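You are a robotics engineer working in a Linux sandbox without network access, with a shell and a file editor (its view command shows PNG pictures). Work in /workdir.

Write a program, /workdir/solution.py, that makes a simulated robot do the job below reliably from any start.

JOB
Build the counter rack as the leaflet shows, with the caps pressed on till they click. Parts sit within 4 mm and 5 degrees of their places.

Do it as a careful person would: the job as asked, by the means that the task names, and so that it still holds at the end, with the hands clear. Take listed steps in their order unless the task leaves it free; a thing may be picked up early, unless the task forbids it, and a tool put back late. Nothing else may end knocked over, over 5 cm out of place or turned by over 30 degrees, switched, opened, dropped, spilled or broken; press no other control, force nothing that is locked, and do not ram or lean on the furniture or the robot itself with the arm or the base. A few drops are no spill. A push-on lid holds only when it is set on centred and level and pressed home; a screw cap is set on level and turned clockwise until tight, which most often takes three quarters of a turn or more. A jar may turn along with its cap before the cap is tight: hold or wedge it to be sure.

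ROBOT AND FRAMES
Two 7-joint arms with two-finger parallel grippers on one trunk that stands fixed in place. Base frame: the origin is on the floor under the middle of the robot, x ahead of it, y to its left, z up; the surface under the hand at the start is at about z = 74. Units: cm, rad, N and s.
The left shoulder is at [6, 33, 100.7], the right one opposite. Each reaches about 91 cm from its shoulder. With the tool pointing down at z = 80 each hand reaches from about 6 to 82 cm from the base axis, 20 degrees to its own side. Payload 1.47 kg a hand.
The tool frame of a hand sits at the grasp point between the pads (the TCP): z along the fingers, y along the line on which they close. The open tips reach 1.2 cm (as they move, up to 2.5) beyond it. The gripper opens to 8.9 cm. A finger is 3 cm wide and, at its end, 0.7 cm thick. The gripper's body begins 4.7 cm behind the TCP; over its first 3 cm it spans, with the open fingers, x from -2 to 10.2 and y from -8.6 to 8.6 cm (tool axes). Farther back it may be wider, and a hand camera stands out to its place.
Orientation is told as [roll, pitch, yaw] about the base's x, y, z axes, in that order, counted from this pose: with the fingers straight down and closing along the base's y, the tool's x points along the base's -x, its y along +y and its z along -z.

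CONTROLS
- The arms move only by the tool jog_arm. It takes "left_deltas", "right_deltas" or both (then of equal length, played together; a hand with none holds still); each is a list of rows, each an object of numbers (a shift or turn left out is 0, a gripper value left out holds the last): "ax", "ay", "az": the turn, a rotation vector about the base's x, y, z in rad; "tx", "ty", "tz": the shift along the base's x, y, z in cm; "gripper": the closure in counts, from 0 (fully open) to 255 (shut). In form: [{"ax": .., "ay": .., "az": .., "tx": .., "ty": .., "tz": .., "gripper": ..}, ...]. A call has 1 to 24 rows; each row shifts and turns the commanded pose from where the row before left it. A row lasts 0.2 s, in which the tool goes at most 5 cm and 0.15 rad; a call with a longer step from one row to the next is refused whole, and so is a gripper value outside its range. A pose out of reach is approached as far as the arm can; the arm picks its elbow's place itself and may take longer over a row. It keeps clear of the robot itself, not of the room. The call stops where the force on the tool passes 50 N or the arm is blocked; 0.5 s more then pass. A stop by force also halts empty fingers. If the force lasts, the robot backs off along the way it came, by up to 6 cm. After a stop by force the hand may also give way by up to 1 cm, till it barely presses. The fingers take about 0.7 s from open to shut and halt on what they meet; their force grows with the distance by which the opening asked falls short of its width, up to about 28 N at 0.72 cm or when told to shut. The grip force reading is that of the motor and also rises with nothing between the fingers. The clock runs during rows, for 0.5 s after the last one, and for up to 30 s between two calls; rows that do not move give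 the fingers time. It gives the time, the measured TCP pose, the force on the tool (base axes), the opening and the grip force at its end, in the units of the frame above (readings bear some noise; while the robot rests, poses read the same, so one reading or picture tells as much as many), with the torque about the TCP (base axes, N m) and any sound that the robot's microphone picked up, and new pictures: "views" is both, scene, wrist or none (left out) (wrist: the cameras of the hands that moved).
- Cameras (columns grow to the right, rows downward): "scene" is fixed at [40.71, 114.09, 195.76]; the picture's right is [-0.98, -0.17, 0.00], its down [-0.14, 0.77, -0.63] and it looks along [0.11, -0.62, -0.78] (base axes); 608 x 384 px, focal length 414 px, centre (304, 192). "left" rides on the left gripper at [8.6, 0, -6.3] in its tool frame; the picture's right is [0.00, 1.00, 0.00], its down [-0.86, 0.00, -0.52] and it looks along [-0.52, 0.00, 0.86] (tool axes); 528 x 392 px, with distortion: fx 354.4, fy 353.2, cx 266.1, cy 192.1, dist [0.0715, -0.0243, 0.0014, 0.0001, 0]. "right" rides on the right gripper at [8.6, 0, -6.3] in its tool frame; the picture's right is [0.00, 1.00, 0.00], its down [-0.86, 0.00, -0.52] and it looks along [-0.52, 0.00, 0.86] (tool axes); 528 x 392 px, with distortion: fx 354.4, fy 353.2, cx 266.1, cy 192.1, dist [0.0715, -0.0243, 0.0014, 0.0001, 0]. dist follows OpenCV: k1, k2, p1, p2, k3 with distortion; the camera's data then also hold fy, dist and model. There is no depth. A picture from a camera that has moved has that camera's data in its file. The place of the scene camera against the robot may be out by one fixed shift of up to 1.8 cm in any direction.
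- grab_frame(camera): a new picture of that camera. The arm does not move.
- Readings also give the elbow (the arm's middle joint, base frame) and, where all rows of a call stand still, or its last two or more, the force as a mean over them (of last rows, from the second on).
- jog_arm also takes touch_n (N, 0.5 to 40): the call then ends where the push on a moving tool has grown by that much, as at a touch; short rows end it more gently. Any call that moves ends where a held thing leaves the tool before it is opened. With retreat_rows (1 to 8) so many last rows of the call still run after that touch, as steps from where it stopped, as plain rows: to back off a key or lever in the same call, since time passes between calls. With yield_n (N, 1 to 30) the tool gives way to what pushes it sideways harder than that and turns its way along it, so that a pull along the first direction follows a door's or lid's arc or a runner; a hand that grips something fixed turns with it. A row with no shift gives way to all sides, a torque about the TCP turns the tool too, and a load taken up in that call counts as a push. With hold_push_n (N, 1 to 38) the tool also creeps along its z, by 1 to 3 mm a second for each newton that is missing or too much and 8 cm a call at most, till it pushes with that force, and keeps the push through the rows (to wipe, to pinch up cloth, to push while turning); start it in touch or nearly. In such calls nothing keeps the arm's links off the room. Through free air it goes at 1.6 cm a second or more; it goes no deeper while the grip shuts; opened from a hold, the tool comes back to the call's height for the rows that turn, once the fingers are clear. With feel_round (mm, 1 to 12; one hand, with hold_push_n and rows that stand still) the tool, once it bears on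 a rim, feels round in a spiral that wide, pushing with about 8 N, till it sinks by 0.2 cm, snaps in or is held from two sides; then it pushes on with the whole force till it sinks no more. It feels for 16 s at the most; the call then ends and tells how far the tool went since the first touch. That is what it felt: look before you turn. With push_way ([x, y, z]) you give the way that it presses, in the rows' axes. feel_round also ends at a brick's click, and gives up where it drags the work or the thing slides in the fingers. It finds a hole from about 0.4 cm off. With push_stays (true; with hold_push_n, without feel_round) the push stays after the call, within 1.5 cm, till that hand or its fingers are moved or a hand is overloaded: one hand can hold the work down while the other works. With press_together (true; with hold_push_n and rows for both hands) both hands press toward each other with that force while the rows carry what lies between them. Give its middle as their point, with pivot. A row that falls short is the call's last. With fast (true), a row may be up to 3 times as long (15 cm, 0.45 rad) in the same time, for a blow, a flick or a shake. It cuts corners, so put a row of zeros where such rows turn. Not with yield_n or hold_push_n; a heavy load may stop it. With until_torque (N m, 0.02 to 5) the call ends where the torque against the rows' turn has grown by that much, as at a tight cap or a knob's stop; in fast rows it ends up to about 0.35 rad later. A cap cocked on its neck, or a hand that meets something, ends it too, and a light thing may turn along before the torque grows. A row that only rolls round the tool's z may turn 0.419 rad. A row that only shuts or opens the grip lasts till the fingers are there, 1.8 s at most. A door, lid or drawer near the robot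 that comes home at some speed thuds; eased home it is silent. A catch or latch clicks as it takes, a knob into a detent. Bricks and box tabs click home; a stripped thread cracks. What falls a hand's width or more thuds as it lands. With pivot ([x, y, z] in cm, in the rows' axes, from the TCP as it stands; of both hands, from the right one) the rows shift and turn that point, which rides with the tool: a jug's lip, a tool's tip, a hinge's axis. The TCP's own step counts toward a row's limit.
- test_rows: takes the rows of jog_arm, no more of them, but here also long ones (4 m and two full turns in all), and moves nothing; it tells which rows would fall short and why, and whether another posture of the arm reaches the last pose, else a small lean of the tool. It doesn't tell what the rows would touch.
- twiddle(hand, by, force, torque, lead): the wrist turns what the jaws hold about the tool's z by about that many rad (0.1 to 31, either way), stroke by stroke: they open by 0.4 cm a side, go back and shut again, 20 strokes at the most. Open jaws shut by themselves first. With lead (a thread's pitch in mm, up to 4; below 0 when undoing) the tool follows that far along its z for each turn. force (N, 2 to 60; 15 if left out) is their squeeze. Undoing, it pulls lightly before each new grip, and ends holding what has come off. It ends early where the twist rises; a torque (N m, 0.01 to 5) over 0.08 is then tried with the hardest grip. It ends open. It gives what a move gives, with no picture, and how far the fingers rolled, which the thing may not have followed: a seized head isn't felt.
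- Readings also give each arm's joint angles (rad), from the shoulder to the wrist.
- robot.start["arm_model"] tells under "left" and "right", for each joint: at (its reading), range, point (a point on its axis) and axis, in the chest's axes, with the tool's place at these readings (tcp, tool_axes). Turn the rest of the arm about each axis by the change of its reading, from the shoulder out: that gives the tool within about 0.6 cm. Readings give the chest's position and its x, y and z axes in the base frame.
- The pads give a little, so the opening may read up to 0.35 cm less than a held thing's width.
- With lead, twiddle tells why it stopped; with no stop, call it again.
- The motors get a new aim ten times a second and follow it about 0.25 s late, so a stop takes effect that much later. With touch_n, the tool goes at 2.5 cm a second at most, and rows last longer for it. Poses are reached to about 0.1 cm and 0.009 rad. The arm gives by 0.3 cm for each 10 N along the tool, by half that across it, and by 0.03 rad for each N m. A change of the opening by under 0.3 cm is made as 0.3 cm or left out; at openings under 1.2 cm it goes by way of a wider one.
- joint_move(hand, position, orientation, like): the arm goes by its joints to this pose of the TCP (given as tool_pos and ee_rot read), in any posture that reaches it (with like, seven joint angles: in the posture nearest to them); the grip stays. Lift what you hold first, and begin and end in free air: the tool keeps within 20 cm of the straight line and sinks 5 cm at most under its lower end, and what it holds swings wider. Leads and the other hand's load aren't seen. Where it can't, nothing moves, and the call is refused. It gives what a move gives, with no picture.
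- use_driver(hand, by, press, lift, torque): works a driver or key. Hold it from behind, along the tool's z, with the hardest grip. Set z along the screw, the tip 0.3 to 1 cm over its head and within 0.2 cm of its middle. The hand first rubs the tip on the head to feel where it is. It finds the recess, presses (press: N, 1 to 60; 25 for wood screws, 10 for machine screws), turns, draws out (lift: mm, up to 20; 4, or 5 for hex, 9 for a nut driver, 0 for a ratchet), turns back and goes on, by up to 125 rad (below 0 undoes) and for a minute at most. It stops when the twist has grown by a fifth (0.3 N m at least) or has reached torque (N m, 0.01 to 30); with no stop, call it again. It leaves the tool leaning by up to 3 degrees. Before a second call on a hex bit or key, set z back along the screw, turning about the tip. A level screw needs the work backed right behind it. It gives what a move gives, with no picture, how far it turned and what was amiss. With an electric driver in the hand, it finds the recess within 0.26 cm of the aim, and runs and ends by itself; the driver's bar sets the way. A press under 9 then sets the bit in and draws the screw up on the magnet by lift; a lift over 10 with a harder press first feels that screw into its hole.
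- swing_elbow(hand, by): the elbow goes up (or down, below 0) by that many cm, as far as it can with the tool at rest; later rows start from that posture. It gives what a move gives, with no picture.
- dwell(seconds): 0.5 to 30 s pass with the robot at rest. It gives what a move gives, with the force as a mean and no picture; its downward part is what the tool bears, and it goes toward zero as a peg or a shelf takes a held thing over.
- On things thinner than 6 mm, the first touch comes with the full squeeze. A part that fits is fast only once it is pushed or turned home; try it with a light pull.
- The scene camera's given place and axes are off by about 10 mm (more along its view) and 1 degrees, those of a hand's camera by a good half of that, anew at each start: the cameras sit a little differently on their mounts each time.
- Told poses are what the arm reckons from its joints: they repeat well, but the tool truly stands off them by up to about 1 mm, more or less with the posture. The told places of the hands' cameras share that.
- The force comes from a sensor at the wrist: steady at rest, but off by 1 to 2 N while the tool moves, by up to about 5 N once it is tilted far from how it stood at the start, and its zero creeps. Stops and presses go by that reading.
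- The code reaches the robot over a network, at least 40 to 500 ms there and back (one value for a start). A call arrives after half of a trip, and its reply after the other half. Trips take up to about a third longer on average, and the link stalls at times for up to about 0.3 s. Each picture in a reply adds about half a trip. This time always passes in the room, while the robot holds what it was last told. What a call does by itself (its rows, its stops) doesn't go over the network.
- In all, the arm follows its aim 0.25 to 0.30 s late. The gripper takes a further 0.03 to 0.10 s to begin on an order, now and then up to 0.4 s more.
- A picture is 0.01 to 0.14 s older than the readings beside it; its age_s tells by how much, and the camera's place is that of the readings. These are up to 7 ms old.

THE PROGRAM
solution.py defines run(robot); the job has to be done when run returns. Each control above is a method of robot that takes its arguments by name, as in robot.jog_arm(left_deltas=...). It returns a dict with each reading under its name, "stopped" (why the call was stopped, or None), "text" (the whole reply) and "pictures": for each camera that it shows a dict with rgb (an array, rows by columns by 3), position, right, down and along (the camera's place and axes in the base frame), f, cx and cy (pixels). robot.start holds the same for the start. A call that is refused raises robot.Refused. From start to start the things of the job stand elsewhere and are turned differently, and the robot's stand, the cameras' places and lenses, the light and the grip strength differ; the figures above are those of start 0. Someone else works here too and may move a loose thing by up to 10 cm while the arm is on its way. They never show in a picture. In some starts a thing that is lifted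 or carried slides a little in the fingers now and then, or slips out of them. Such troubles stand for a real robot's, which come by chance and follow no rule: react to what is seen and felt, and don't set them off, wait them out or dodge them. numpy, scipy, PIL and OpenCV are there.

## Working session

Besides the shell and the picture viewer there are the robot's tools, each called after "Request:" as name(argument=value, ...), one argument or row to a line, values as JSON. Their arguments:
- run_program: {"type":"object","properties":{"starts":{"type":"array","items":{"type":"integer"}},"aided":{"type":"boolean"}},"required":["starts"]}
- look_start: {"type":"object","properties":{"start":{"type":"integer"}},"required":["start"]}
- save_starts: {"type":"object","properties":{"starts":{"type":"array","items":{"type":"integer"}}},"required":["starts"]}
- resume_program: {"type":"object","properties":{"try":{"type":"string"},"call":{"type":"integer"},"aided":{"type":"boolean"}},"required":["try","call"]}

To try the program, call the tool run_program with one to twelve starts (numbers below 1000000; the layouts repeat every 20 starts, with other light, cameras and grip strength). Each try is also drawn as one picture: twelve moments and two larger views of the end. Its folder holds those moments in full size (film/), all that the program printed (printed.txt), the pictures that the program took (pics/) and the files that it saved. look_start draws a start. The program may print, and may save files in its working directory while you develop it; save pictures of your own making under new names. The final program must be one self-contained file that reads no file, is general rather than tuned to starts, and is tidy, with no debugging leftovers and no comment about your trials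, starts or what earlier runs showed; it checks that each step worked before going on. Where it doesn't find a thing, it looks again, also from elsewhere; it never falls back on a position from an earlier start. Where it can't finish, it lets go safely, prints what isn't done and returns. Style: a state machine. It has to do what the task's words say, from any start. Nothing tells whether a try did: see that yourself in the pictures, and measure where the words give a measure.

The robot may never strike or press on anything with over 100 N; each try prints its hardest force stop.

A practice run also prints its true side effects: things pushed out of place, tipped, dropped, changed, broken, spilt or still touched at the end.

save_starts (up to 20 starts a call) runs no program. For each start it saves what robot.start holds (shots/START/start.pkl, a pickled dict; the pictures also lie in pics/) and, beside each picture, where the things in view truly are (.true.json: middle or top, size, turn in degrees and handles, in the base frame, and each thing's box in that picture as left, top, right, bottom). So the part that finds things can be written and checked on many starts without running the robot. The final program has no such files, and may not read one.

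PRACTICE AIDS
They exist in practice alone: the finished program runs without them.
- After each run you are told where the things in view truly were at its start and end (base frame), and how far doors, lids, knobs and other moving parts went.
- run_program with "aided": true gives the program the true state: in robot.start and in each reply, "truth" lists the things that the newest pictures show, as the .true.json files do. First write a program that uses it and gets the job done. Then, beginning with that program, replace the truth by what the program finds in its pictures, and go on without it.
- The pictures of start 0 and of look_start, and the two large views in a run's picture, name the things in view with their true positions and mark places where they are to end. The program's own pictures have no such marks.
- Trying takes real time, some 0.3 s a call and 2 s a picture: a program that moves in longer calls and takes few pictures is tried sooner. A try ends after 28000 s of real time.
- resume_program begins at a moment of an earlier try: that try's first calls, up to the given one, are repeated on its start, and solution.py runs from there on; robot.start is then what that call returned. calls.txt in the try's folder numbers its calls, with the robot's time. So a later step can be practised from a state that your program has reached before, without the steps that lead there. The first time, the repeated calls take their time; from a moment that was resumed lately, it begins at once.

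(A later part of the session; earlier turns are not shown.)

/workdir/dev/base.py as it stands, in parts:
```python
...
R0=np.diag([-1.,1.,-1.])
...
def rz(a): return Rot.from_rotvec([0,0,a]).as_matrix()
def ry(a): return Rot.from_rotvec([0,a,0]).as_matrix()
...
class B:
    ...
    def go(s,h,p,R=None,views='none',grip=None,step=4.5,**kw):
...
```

Request:
run_program(
  starts=[0],
  aided=true,
)

```text
start 0: the program ran to its end; ended at 5 s after 4 calls; force stops 0; side effects: none; picture: runs/002_start0/film.png
truly, at the start (base frame, cm): rack upright middle [61.4, 42.8, 84.7], turned 154.0 degrees; rack beam middle [66.7, -15.3, 75.1], turned -3.0 degrees; rack upright middle [41.8, 12.4, 84.7], turned -64.0 degrees; rack beam middle [67.8, -20.8, 75.1], turned 1.0 degrees; rack upright middle [63.7, 67.8, 75.7], turned 78.0 degrees; rack beam middle [69.0, -24.5, 75.1], turned 0.0 degrees; rack upright middle [90.3, 8.5, 84.7], turned -64.0 degrees; rack beam middle [67.7, -28.7, 75.1], turned -174.0 degrees; rack deck middle [69.8, 32.2, 75.4], turned 1.0 degrees; rack deck middle [54.2, -42.1, 75.4], turned -16.0 degrees; upright cap middle [54.7, 0.6, 74.9], turned 67.0 degrees; upright cap middle [44.5, 19.4, 74.9], turned -55.0 degrees; upright cap middle [49.5, -16.8, 74.9], turned 4.0 degrees; upright cap middle [56.7, 14.5, 74.9], turned -92.0 degrees; rack plinth middle [71.0, 5.0, 75.9], turned -90.0 degrees
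truly, at the end (base frame, cm): rack upright middle [61.4, 42.8, 84.7], turned 154.0 degrees; rack beam middle [66.7, -15.3, 75.1], turned -3.0 degrees; rack upright middle [41.8, 12.4, 84.7], turned -64.0 degrees; rack beam middle [67.8, -20.8, 75.1], turned 1.0 degrees; rack upright middle [63.7, 67.8, 75.7], turned 78.0 degrees; rack beam middle [69.0, -24.5, 75.1], turned 0.0 degrees; rack upright middle [90.3, 8.5, 84.7], turned -64.0 degrees; rack beam middle [67.7, -28.7, 75.1], turned -174.0 degrees; rack deck middle [69.8, 32.2, 75.4], turned 1.0 degrees; rack deck middle [54.2, -42.1, 75.4], turned -16.0 degrees; upright cap middle [54.7, 0.6, 74.9], turned 67.0 degrees; upright cap middle [44.5, 19.4, 74.9], turned -55.0 degrees; upright cap middle [49.5, -16.8, 74.9], turned 4.0 degrees; upright cap middle [56.7, 14.5, 74.9], turned -92.0 degrees; counter rack leaflet middle [97.7, -27.7, 87.3], turned -101.0 degrees; rack plinth middle [71.0, 5.0, 75.9], turned -90.0 degrees
'name': 'counter rack leaflet', 'centre': [97.7, -27.7, 87.3], 'size': [42.0, 19.3, 26.5], 'yaw': -101.0, 'tilt': 0, 'foot_top_z': [74.0, 100.5]}, {'name': 'rack plinth', 'centre': [71.0, 5.0, 75.9], 'size': [32.0, 18.0, 3.8], 'yaw': -90.0, 'tilt': 0, 'foot_top_z': [74.0, 77.8]}], 'pictures': {}}
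{'stopped': None, 'text': 'taken', 'taken': '', 'truth': [{'name': 'rack upright', 'centre': [61.4, 42.8, 84.7], 'size': [3.4, 2.0, 21.5], 'yaw': 154.0, 'tilt': 0, 'foot_top_z': [74.0, 95.5]}, {'name': 'rack beam', 'centre': [66.7, -15.3, 75.1], 'size': [24.8, 1.4, 2.2], 'yaw': -3.0, 'tilt': 0, 'foot_top_z': [74.0, 76.2]}, {'name': 'rack upright', 'centre': [41.8, 12.4, 84.7], 'size': [3.4, 2.0, 21.5], 'yaw': -64.0, 'tilt': 0, 'foot_top_z': [74.0, 95.5]}, {'name': 'rack beam', 'centre': [67.8, -20.8, 75.1], 'size': [24.8, 1.4, 2.2], 'yaw': 1.0, 'tilt': 0, 'foot_top_z': [74.0, 76.2]}, {'name': 'rack upright', 'centre': [63.7, 67.8, 75.7], 'size': [3.4, 2.0, 21.5], 'yaw': 78.0, 'tilt': 90, 'foot_top_z': [74.0, 77.4]}, {'name': 'rack beam', 'centre': [69.0, -24.5, 75.1], 'size': [24.8, 1.4, 2.2], 'yaw': 0.0, 'tilt': 0, 'foot_top_z': [74.0, 76.2]}, {'name': 'rack upright', 'centre': [90.3, 8.5, 84.7], 'size': [3.4, 2.0, 21.5], 'yaw': -64.0, 'tilt': 0, 'foot_top_z': [74.0, 95.5]}, {'name': 'rack beam', 'centre': [67.7, -28.7, 75.1], 'size': [24.8, 1.4, 2.2], 'yaw': -174.0, 'tilt': 0, 'foot_top_z': [74.0, 76.2]}, {'name': 'rack deck', 'centre': [69.8, 32.2, 75.4], 'size': [21.6, 14.4, 2.8], 'yaw': 1.0, 'tilt': 0, 'foot_top_z': [74.0, 76.8]}, {'name': 'rack deck', 'centre': [54.2, -42.1, 75.4], 'size': [21.6, 14.4, 2.8], 'yaw': -16.0, 'tilt': 0, 'foot_top_z': [74.0, 76.8]}, {'name': 'upright cap', 'centre': [54.7, 0.6, 74.9], 'size': [2.7, 2.7, 1.8], 'yaw': 67.0, 'tilt': 0, 'foot_top_z': [74.0, 75.8]}, {'name': 'upright cap', 'centre': [44.5, 19.4, 74.9], 'size': [2.7, 2.7, 1.8], 'yaw': -55.0, 'tilt': 0, 'foot_top_z': [74.0, 75.8]}, {'name': 'upright cap', 'centre': [49.5, -16.8, 74.9], 'size': [2.7, 2.7, 1.8], 'yaw': 4.0, 'tilt': 0, 'foot_top_z': [74.0, 75.8]}, {'name': 'upright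 cap', 'centre': [56.7, 14.5, 74.9], 'size': [2.7, 2.7, 1.8], 'yaw': -92.0, 'tilt': 0, 'foot_top_z': [74.0, 75.8]}, {'name': 'counter rack leaflet', 'centre': [97.7, -27.7, 87.3], 'size': [42.0, 19.3, 26.5], 'yaw': -101.0, 'tilt': 0, 'foot_top_z': [74.0, 100.5]}, {'name': 'rack plinth', 'centre': [71.0, 5.0, 75.9], 'size': [32.0, 18.0, 3.8], 'yaw': -90.0, 'tilt': 0, 'foot_top_z': [74.0, 77.8]}]}
```

```bash
cd /workdir; ls -R runs/002_start0; cut -c1-600 runs/002_start0/printed.txt; cat runs/002_start0/calls.txt | cut -c1-300
```

```text
runs/002_start0:
calls.txt
film
film.png
pics
printed.txt
solution.py

runs/002_start0/film:
00_0s.png
01_0s.png
02_0s.png
03_4s.png
04_4s.png
05_4s.png
06_4s.png
07_4s.png
08_4s.png
09_5s.png
10_5s.png
11_5s.png

runs/002_start0/pics:
000_left.json
000_left.png
000_right.json
000_right.png
000_scene.json
000_scene.png
001_right.json
001_right.png
002_right.json
002_right.png
002_scene.json
002_scene.png
004_right.json
004_right.png
/workdir/runs/002_start0 ['.link', 'solution.py', 'printed.txt', 'pics'] 3.13.15 (main, Aug  5 2026, 12:25:43) [GCC 15.3.0] 4.12.0 2.3.5
['Refused', 'start']
[{'name': 'rack upright', 'centre': [61.4, 42.8, 84.7], 'size': [3.4, 2.0, 21.5], 'yaw': 154.0, 'tilt': 0, 'foot_top_z': [74.0, 95.5]}, {'name': 'rack beam', 'centre': [66.7, -15.3, 75.1], 'size': [24.8, 1.4, 2.2], 'yaw': -3.0, 'tilt': 0, 'foot_top_z': [74.0, 76.2]}, {'name': 'rack upright', 'centre': [41.8, 12.4, 84.7], 'size': [3.4, 2.0, 21.5], 'yaw': -64.0, 'tilt': 0, 'foot_top_z': [74.0, 95.5]}, {'name': 'rack beam', 'centre': [67.8, -20.8, 75.1], 'size': [24.8, 1.4, 2.2], 'yaw': 1.0, 'tilt': 0, 'foot_top_z': [74.0, 76.2]}, {'name': 'rack upright', 'centre': [63.7, 67.8, 75.7], 'size': [3.
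right go [ 70 -25 105] err [ 0.05 -0.03 -0.03] 0.003 F [0.5, 0.5, 0.1] t 2.3
t: 2.3
left_tool_pos: [42.62, 18.06, 105.96]
left_ee_rot: [0.0, 0.0, 0.0]
left_contact_force: [-0.3, 0.1, 0.0]
left_torque: [-0.02, -0.05, 0.01]
left_opening: 8.89
left_finger_force: 0.1
left_joint angles: [0.682, -0.295, -0.253, 2.066, -0.075, 1.361, -2.686]
left_elbow: [3.99, 36.31, 130.18]
right_tool_pos: [70.05, -25.03, 104.97]
right_ee_rot: [-0.002, -0.298, 0.0]
right_contact_force: [0.5, 0.5, 0.1]
right_torque: [-0.06, 0.1, 0.0]
right_opening: 8.89
right_finger_force: 0.1
right_joint angles: [2.505, -0.579, -2.051, 1.414, -0.649, 1.185, -2.663]
right_elbow: [23.29, -40.0, 123.89]
right joints allow a turn about the tool's z of: [5.934, -0.524]
chest position: [-0.01, 0.01, 100.71]
chest axes: [[1.0, 0.0, 0.0], [0.0, 1.0, 0.0], [0.0, 0.0, 1.0]]
right go [ 80 -20 100] err [-0.02  0.01  0.12] 0.004 F [0.6, 0.3, 0.7] t 4.0
{'stopped': None, 'text': 'right hand would fall short: row 1 (row 1: joint 1 at its end (1 is at the shoulder); short by 35.8 cm and 0.0 rad; no clear posture reaches the last pose from here)', 'right hand would fall short': 'row 1 (row 1: joint 1 at its end (1 is at the shoulder); short by 35.8 cm and 0.0 rad; no clear posture reaches the last pose from here)', 'truth': [{'name': 'rack upright', 'centre': [61.4, 42.8, 84.7], 'size': [3.4, 2.0, 21.5], 'yaw': 154.0, 'tilt': 0, 'foot_top_z': [74.0, 95.5]}, {'name': 'rack beam', 'centre': [66.7, -15.3, 75.1], 'size': [24.8, 1.4, 2.2], 'yaw': -3.
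{'stopped': None, 'text': 'taken', 'taken': '', 'truth': [{'name': 'rack upright', 'centre': [61.4, 42.8, 84.7], 'size': [3.4, 2.0, 21.5], 'yaw': 154.0, 'tilt': 0, 'foot_top_z': [74.0, 95.5]}, {'name': 'rack beam', 'centre': [66.7, -15.3, 75.1], 'size': [24.8, 1.4, 2.2], 'yaw': -3.0, 'tilt': 0, 'foot_top_z': [74.0, 76.2]}, {'name': 'rack upright', 'centre': [41.8, 12.4, 84.7], 'size': [3.4, 2.0, 21.5], 'yaw': -64.0, 'tilt': 0, 'foot_top_z': [74.0, 95.5]}, {'name': 'rack beam', 'centre': [67.8, -20.8, 75.1], 'size': [24.8, 1.4, 2.2], 'yaw': 1.0, 'tilt': 0, 'foot_top_z': [74.0, 76.2]}, {'name': 
1 2.3 s jog_arm
2 4.0 s jog_arm
3 4.6 s test_rows
4 4.9 s grab_frame
```

View /workdir/runs/002_start0/film.png

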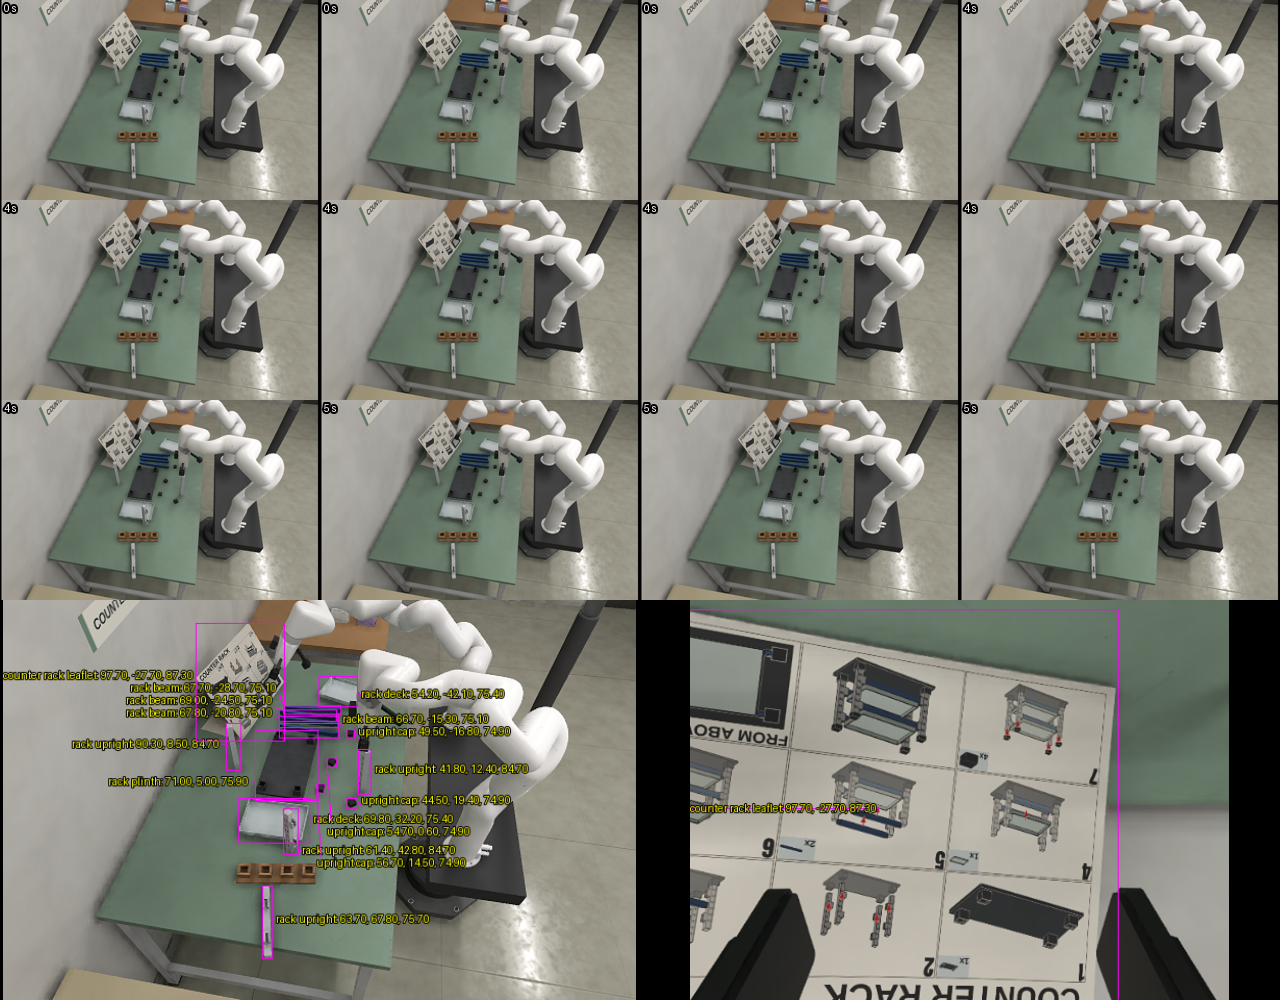

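```bash
cd /workdir; cat dev/base.py > solution.py; cat >> solution.py <<'E'
CAM=np.array([8.6,0,-6.3]); AL=np.array([-0.5175,0,0.8557])
def view(b,h,target,R,dist):
    p=np.array(target)-R@AL*dist-R@CAM
    return b.go(h,p,R,views='wrist')
def run(robot):
    b=B(robot)
    Rl=rz(np.radians(-11)); c=np.array([97.7,-27.7,87.3])
    up=Rl@np.array([0.589,0,0.808]); lf=Rl@np.array([0,1.,0])
    R=Rl@ry(-0.4)@R0
    b.go('right',[65,-25,108],R)
    view(b,'right',c-up*2,R,36)
    for v,us in [(7,[13,0,-13]),(-2,[-13,0,13]),(-11,[13,0,-13])]:
        for u in us: view(b,'right',c+up*v+lf*u,R,18)
    b.go('right',[65,-25,100],R0)
    # parts
    view(b,'right',[56,-21,75],R0,17)
    view(b,'right',[56,-21,75],rz(1.2)@R0,17)
    view(b,'right',[49.5,-16.8,75],R0,17)
    b.go('right',[55,-35,100],R0)
    view(b,'right',[54,-42,75],R0,28)
    b.go('right',[60,-8,100],R0)
    view(b,'right',[67,-7,76],R0,20)
    view(b,'right',[71,-4,76],ry(0.5)@R0,24)
    b.go('right',[50,-30,105],R0)
    b.go('left',[45,40,112],R0)
    view(b,'left',[61.4,42.8,86],ry(-0.5)@R0,28)
    b.go('left',[50,60,110],R0)
    view(b,'left',[63.7,67.8,76],R0,24)
    b.go('left',[55,70,100],R0)
    view(b,'left',[63.7,67.8,76],ry(-0.5)@R0,24)
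E
```

```text
(no output)
```

Request:
run_program(
  starts=[0],
)

```text
start 0: the program ran to its end; ended at 58 s after 27 calls; force stops 0; side effects: none; picture: runs/003_start0/film.png
truly, at the start (base frame, cm): rack upright middle [61.4, 42.8, 84.7], turned 154.0 degrees; rack beam middle [66.7, -15.3, 75.1], turned -3.0 degrees; rack upright middle [41.8, 12.4, 84.7], turned -64.0 degrees; rack beam middle [67.8, -20.8, 75.1], turned 1.0 degrees; rack upright middle [63.7, 67.8, 75.7], turned 78.0 degrees; rack beam middle [69.0, -24.5, 75.1], turned 0.0 degrees; rack upright middle [90.3, 8.5, 84.7], turned -64.0 degrees; rack beam middle [67.7, -28.7, 75.1], turned -174.0 degrees; rack deck middle [69.8, 32.2, 75.4], turned 1.0 degrees; rack deck middle [54.2, -42.1, 75.4], turned -16.0 degrees; upright cap middle [54.7, 0.6, 74.9], turned 67.0 degrees; upright cap middle [44.5, 19.4, 74.9], turned -55.0 degrees; upright cap middle [49.5, -16.8, 74.9], turned 4.0 degrees; upright cap middle [56.7, 14.5, 74.9], turned -92.0 degrees; rack plinth middle [71.0, 5.0, 75.9], turned -90.0 degrees
truly, at the end (base frame, cm): rack upright middle [61.4, 42.8, 84.7], turned 154.0 degrees; rack beam middle [66.7, -15.3, 75.1], turned -3.0 degrees; rack upright middle [41.8, 12.4, 84.7], turned -64.0 degrees; rack beam middle [67.8, -20.8, 75.1], turned 1.0 degrees; rack upright middle [63.7, 67.8, 75.7], turned 78.0 degrees; rack beam middle [69.0, -24.5, 75.1], turned 0.0 degrees; rack upright middle [90.3, 8.5, 84.7], turned -64.0 degrees; rack beam middle [67.7, -28.7, 75.1], turned -174.0 degrees; rack deck middle [69.8, 32.2, 75.4], turned 1.0 degrees; rack deck middle [54.2, -42.1, 75.4], turned -16.0 degrees; upright cap middle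 [54.7, 0.6, 74.9], turned 67.0 degrees; upright cap middle [44.5, 19.4, 74.9], turned -55.0 degrees; upright cap middle [49.5, -16.8, 74.9], turned 4.0 degrees; upright cap middle [56.7, 14.5, 74.9], turned -92.0 degrees; upright holder middle [64.5, 51.8, 75.5], turned -81.0 degrees
right go [ 65 -25 108] err [-0.02 -0.01  0.08] 0.01 F [0.4, 0.3, -0.2] t 1.9
right go [ 78.11 -23.89 104.35] err [-0.02 -0.05  0.01] 0.007 F [0.5, 0.3, -0.1] t 4.5
right go [100.1  -14.92 101.06] err [-17.88  -7.33   2.53] 0.009 F [0.2, 0.3, 0.0] t 7.3
right go [ 97.62 -27.68 101.06] err [-15.41   5.35   2.53] 0.007 F [0.3, 0.2, -0.1] t 8.6
right go [ 95.14 -40.45 101.06] err [-12.76  17.7    2.41] 0.009 F [0.3, 0.3, -0.2] t 10.0
right go [ 89.94 -39.43  93.79] err [-6.23 13.21  7.6 ] 0.011 F [0.8, 0.1, -0.3] t 11.6
right go [ 92.42 -26.67  93.79] err [-8.64  0.49  7.48] 0.013 F [0.3, 0.3, -0.2] t 12.9
right go [ 94.9  -13.91  93.79] err [-11.09 -12.07   7.29] 0.011 F [0.4, 0.0, -0.1] t 14.3
right go [ 89.69 -12.9   86.52] err [ -5.73 -12.44  13.78] 0.012 F [0.3, 0.3, 0.1] t 15.7
right go [ 87.21 -25.66  86.52] err [-0.98  0.13  3.4 ] 0.006 F [0.4, 0.3, 0.2] t 17.7
right go [ 84.73 -38.42  86.52] err [0.04 0.25 0.1 ] 0.002 F [0.5, -0.1, -0.2] t 20.3
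right go [ 65 -25 100] err [-0.02 -0.34 -0.21] 0.003 F [0.0, 0.1, 0.4] t 23.6
right go [ 55.8  -21.    83.25] err [0.05 0.03 0.07] 0.003 F [0.2, 0.3, 0.2] t 25.5
right go [ 55.93 -21.18  83.25] err [-0.09  0.22 -0.03] 0.244 F [0.1, 0.1, 0.4] t 29.0
right go [ 49.3  -16.8   83.25] err [ 0.07 -0.09 -0.04] 0.001 F [0.2, 0.0, 0.1] t 32.3
right go [ 55 -35 100] err [-0.01 -0.02  0.02] 0.005 F [0.5, 0.2, 0.1] t 34.6
right go [ 48.11 -42.    92.66] err [-0.01  0.06  0.04] 0.003 F [0.2, -0.1, 0.5] t 36.1
right go [ 60  -8 100] err [ 0.03 -0.28 -0.1 ] 0.003 F [-0.2, -0.1, -0.1] t 39.7
right go [65.25 -7.   86.81] err [-0.09  0.12  0.15] 0.004 F [0.1, 0.1, 0.2] t 42.2
right go [74.47 -4.   90.33] err [-6.6  -2.04 -2.42] 0.355 F [0.0, -0.1, 0.1] t 44.0
right go [ 50 -30 105] err [ 0.02 -0.03  0.09] 0.003 F [0.3, 0.1, 0.0] t 46.8
left go [ 45  40 112] err [ 0.03  0.02 -0.01] 0.002 F [0.0, -0.3, -0.1] t 48.9
left go [47.76 42.8  98.67] err [-0.01 -0.05  0.07] 0.005 F [-0.3, -0.2, 0.0] t 50.6
left go [ 50  60 110] err [-0.03 -0.03  0.02] 0.014 F [0.1, -0.2, 0.2] t 52.7
left go [59.88 67.8  90.24] err [-4.14 -3.11  7.92] 0.007 F [-0.1, 0.0, 0.0] t 54.5
left go [ 55  70 100] err [ 0.71 -5.2  -1.77] 0.007 F [-0.1, -0.3, -0.2] t 55.8
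left go [53.52 67.8  86.66] err [ 0.23 -0.42  1.37] 0.058 F [0.3, -0.6, 0.4] t 57.6
```

```bash
cd /workdir; ls runs/003_start0/pics/*.png | tr '\n' ' '; python3 -c "
import cv2,numpy as np
P='runs/003_start0/pics/'
f=lambda n:cv2.imread(P+'%03d_right.png'%n)[::-1,::-1]
cv2.imwrite('tmp/a.png',cv2.resize(f(2),None,fx=2.5,fy=2.5,interpolation=cv2.INTER_CUBIC))
cv2.imwrite('tmp/b.png',np.vstack([np.hstack([f(4),f(7)]),np.hstack([f(10),f(11)])]))
"
```

```text
runs/003_start0/pics/000_left.png runs/003_start0/pics/000_right.png runs/003_start0/pics/000_scene.png runs/003_start0/pics/002_right.png runs/003_start0/pics/003_right.png runs/003_start0/pics/005_right.png runs/003_start0/pics/006_right.png runs/003_start0/pics/007_right.png runs/003_start0/pics/008_right.png runs/003_start0/pics/010_right.png runs/003_start0/pics/011_right.png runs/003_start0/pics/012_right.png runs/003_start0/pics/013_right.png runs/003_start0/pics/016_right.png runs/003_start0/pics/018_right.png runs/003_start0/pics/019_right.png runs/003_start0/pics/022_right.png runs/003_start0/pics/025_right.png runs/003_start0/pics/026_right.png runs/003_start0/pics/030_left.png runs/003_start0/pics/033_left.png runs/003_start0/pics/035_left.png [ WARN:0@0.074] global loadsave.cpp:275 findDecoder imread_('runs/003_start0/pics/004_right.png'): can't open/read file: check file path/integrity
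Traceback (most recent call last):
  File "<string>", line 6, in <module>
    cv2.imwrite('tmp/b.png',np.vstack([np.hstack([f(4),f(7)]),np.hstack([f(10),f(11)])]))
                                                  ~^^^
  File "<string>", line 4, in <lambda>
    f=lambda n:cv2.imread(P+'%03d_right.png'%n)[::-1,::-1]
               ~~~~~~~~~~~~~~~~~~~~~~~~~~~~~~~~^^^^^^^^^^^
TypeError: 'NoneType' object is not subscriptable
```

View /workdir/tmp/a.png

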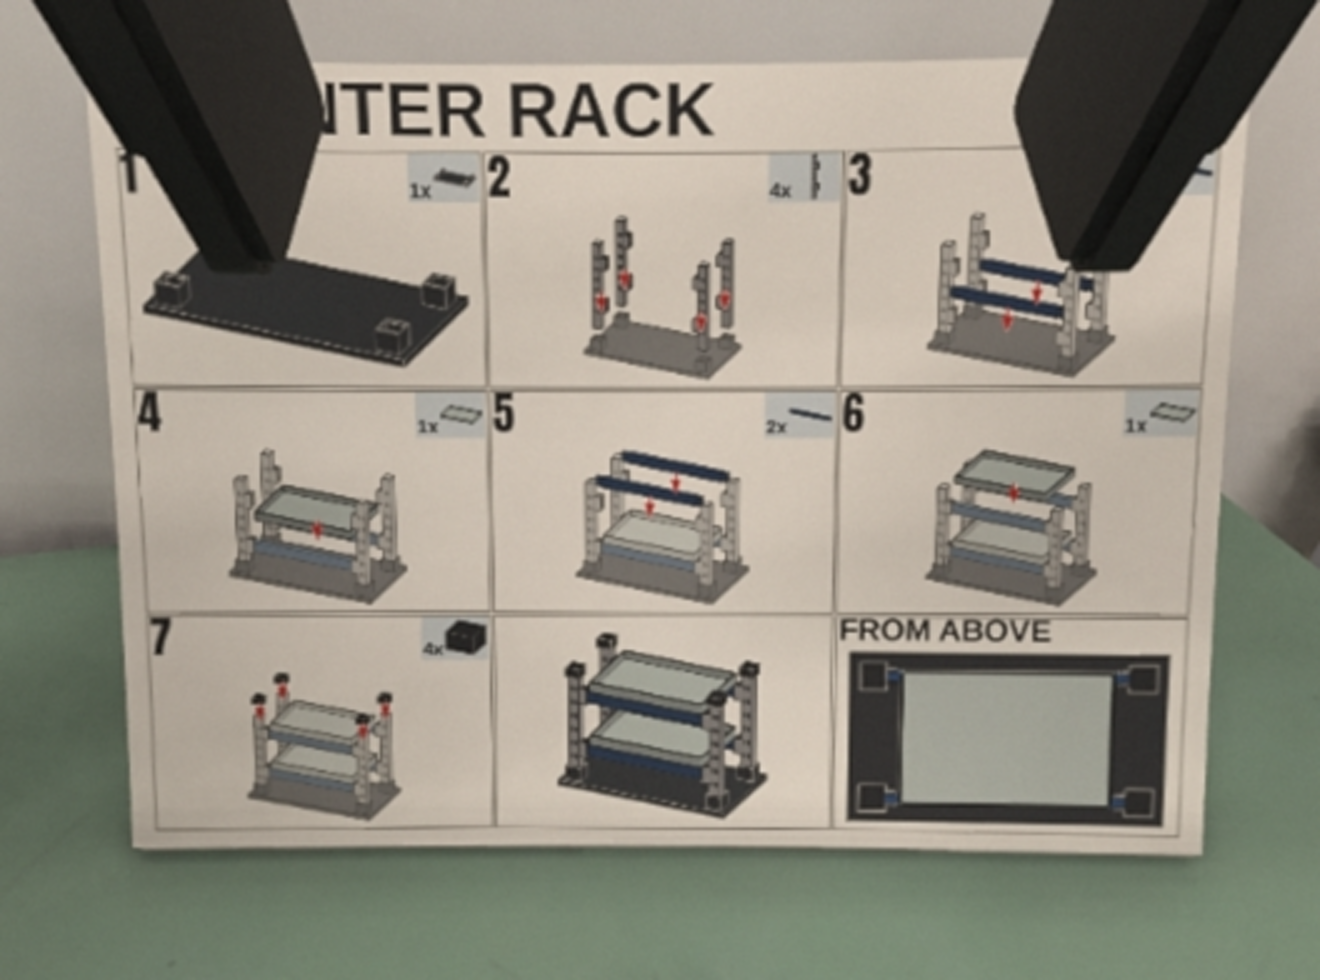

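View /workdir/tmp/b.png

```text
The path /workdir/tmp/b.png does not exist. Please provide a valid path.
```

```bash
cd /workdir; python3 -c "
import cv2,numpy as np
P='runs/003_start0/pics/'
f=lambda n,h='right':cv2.imread(P+'%03d_%s.png'%(n,h))[::-1,::-1]
z=lambda a,k:cv2.resize(a,None,fx=k,fy=k,interpolation=cv2.INTER_CUBIC)
cv2.imwrite('tmp/a.png',z(np.vstack([np.hstack([f(6),f(10)]),np.hstack([f(12),f(13)])]),1.5))
cv2.imwrite('tmp/b.png',z(np.vstack([np.hstack([f(16),f(18)]),np.hstack([f(19),f(22)])]),1.5))
cv2.imwrite('tmp/c.png',z(np.vstack([np.hstack([f(25),f(30,'left')]),np.hstack([f(33,'left'),f(35,'left')])]),1.5))
"
```

```text
(no output)
```

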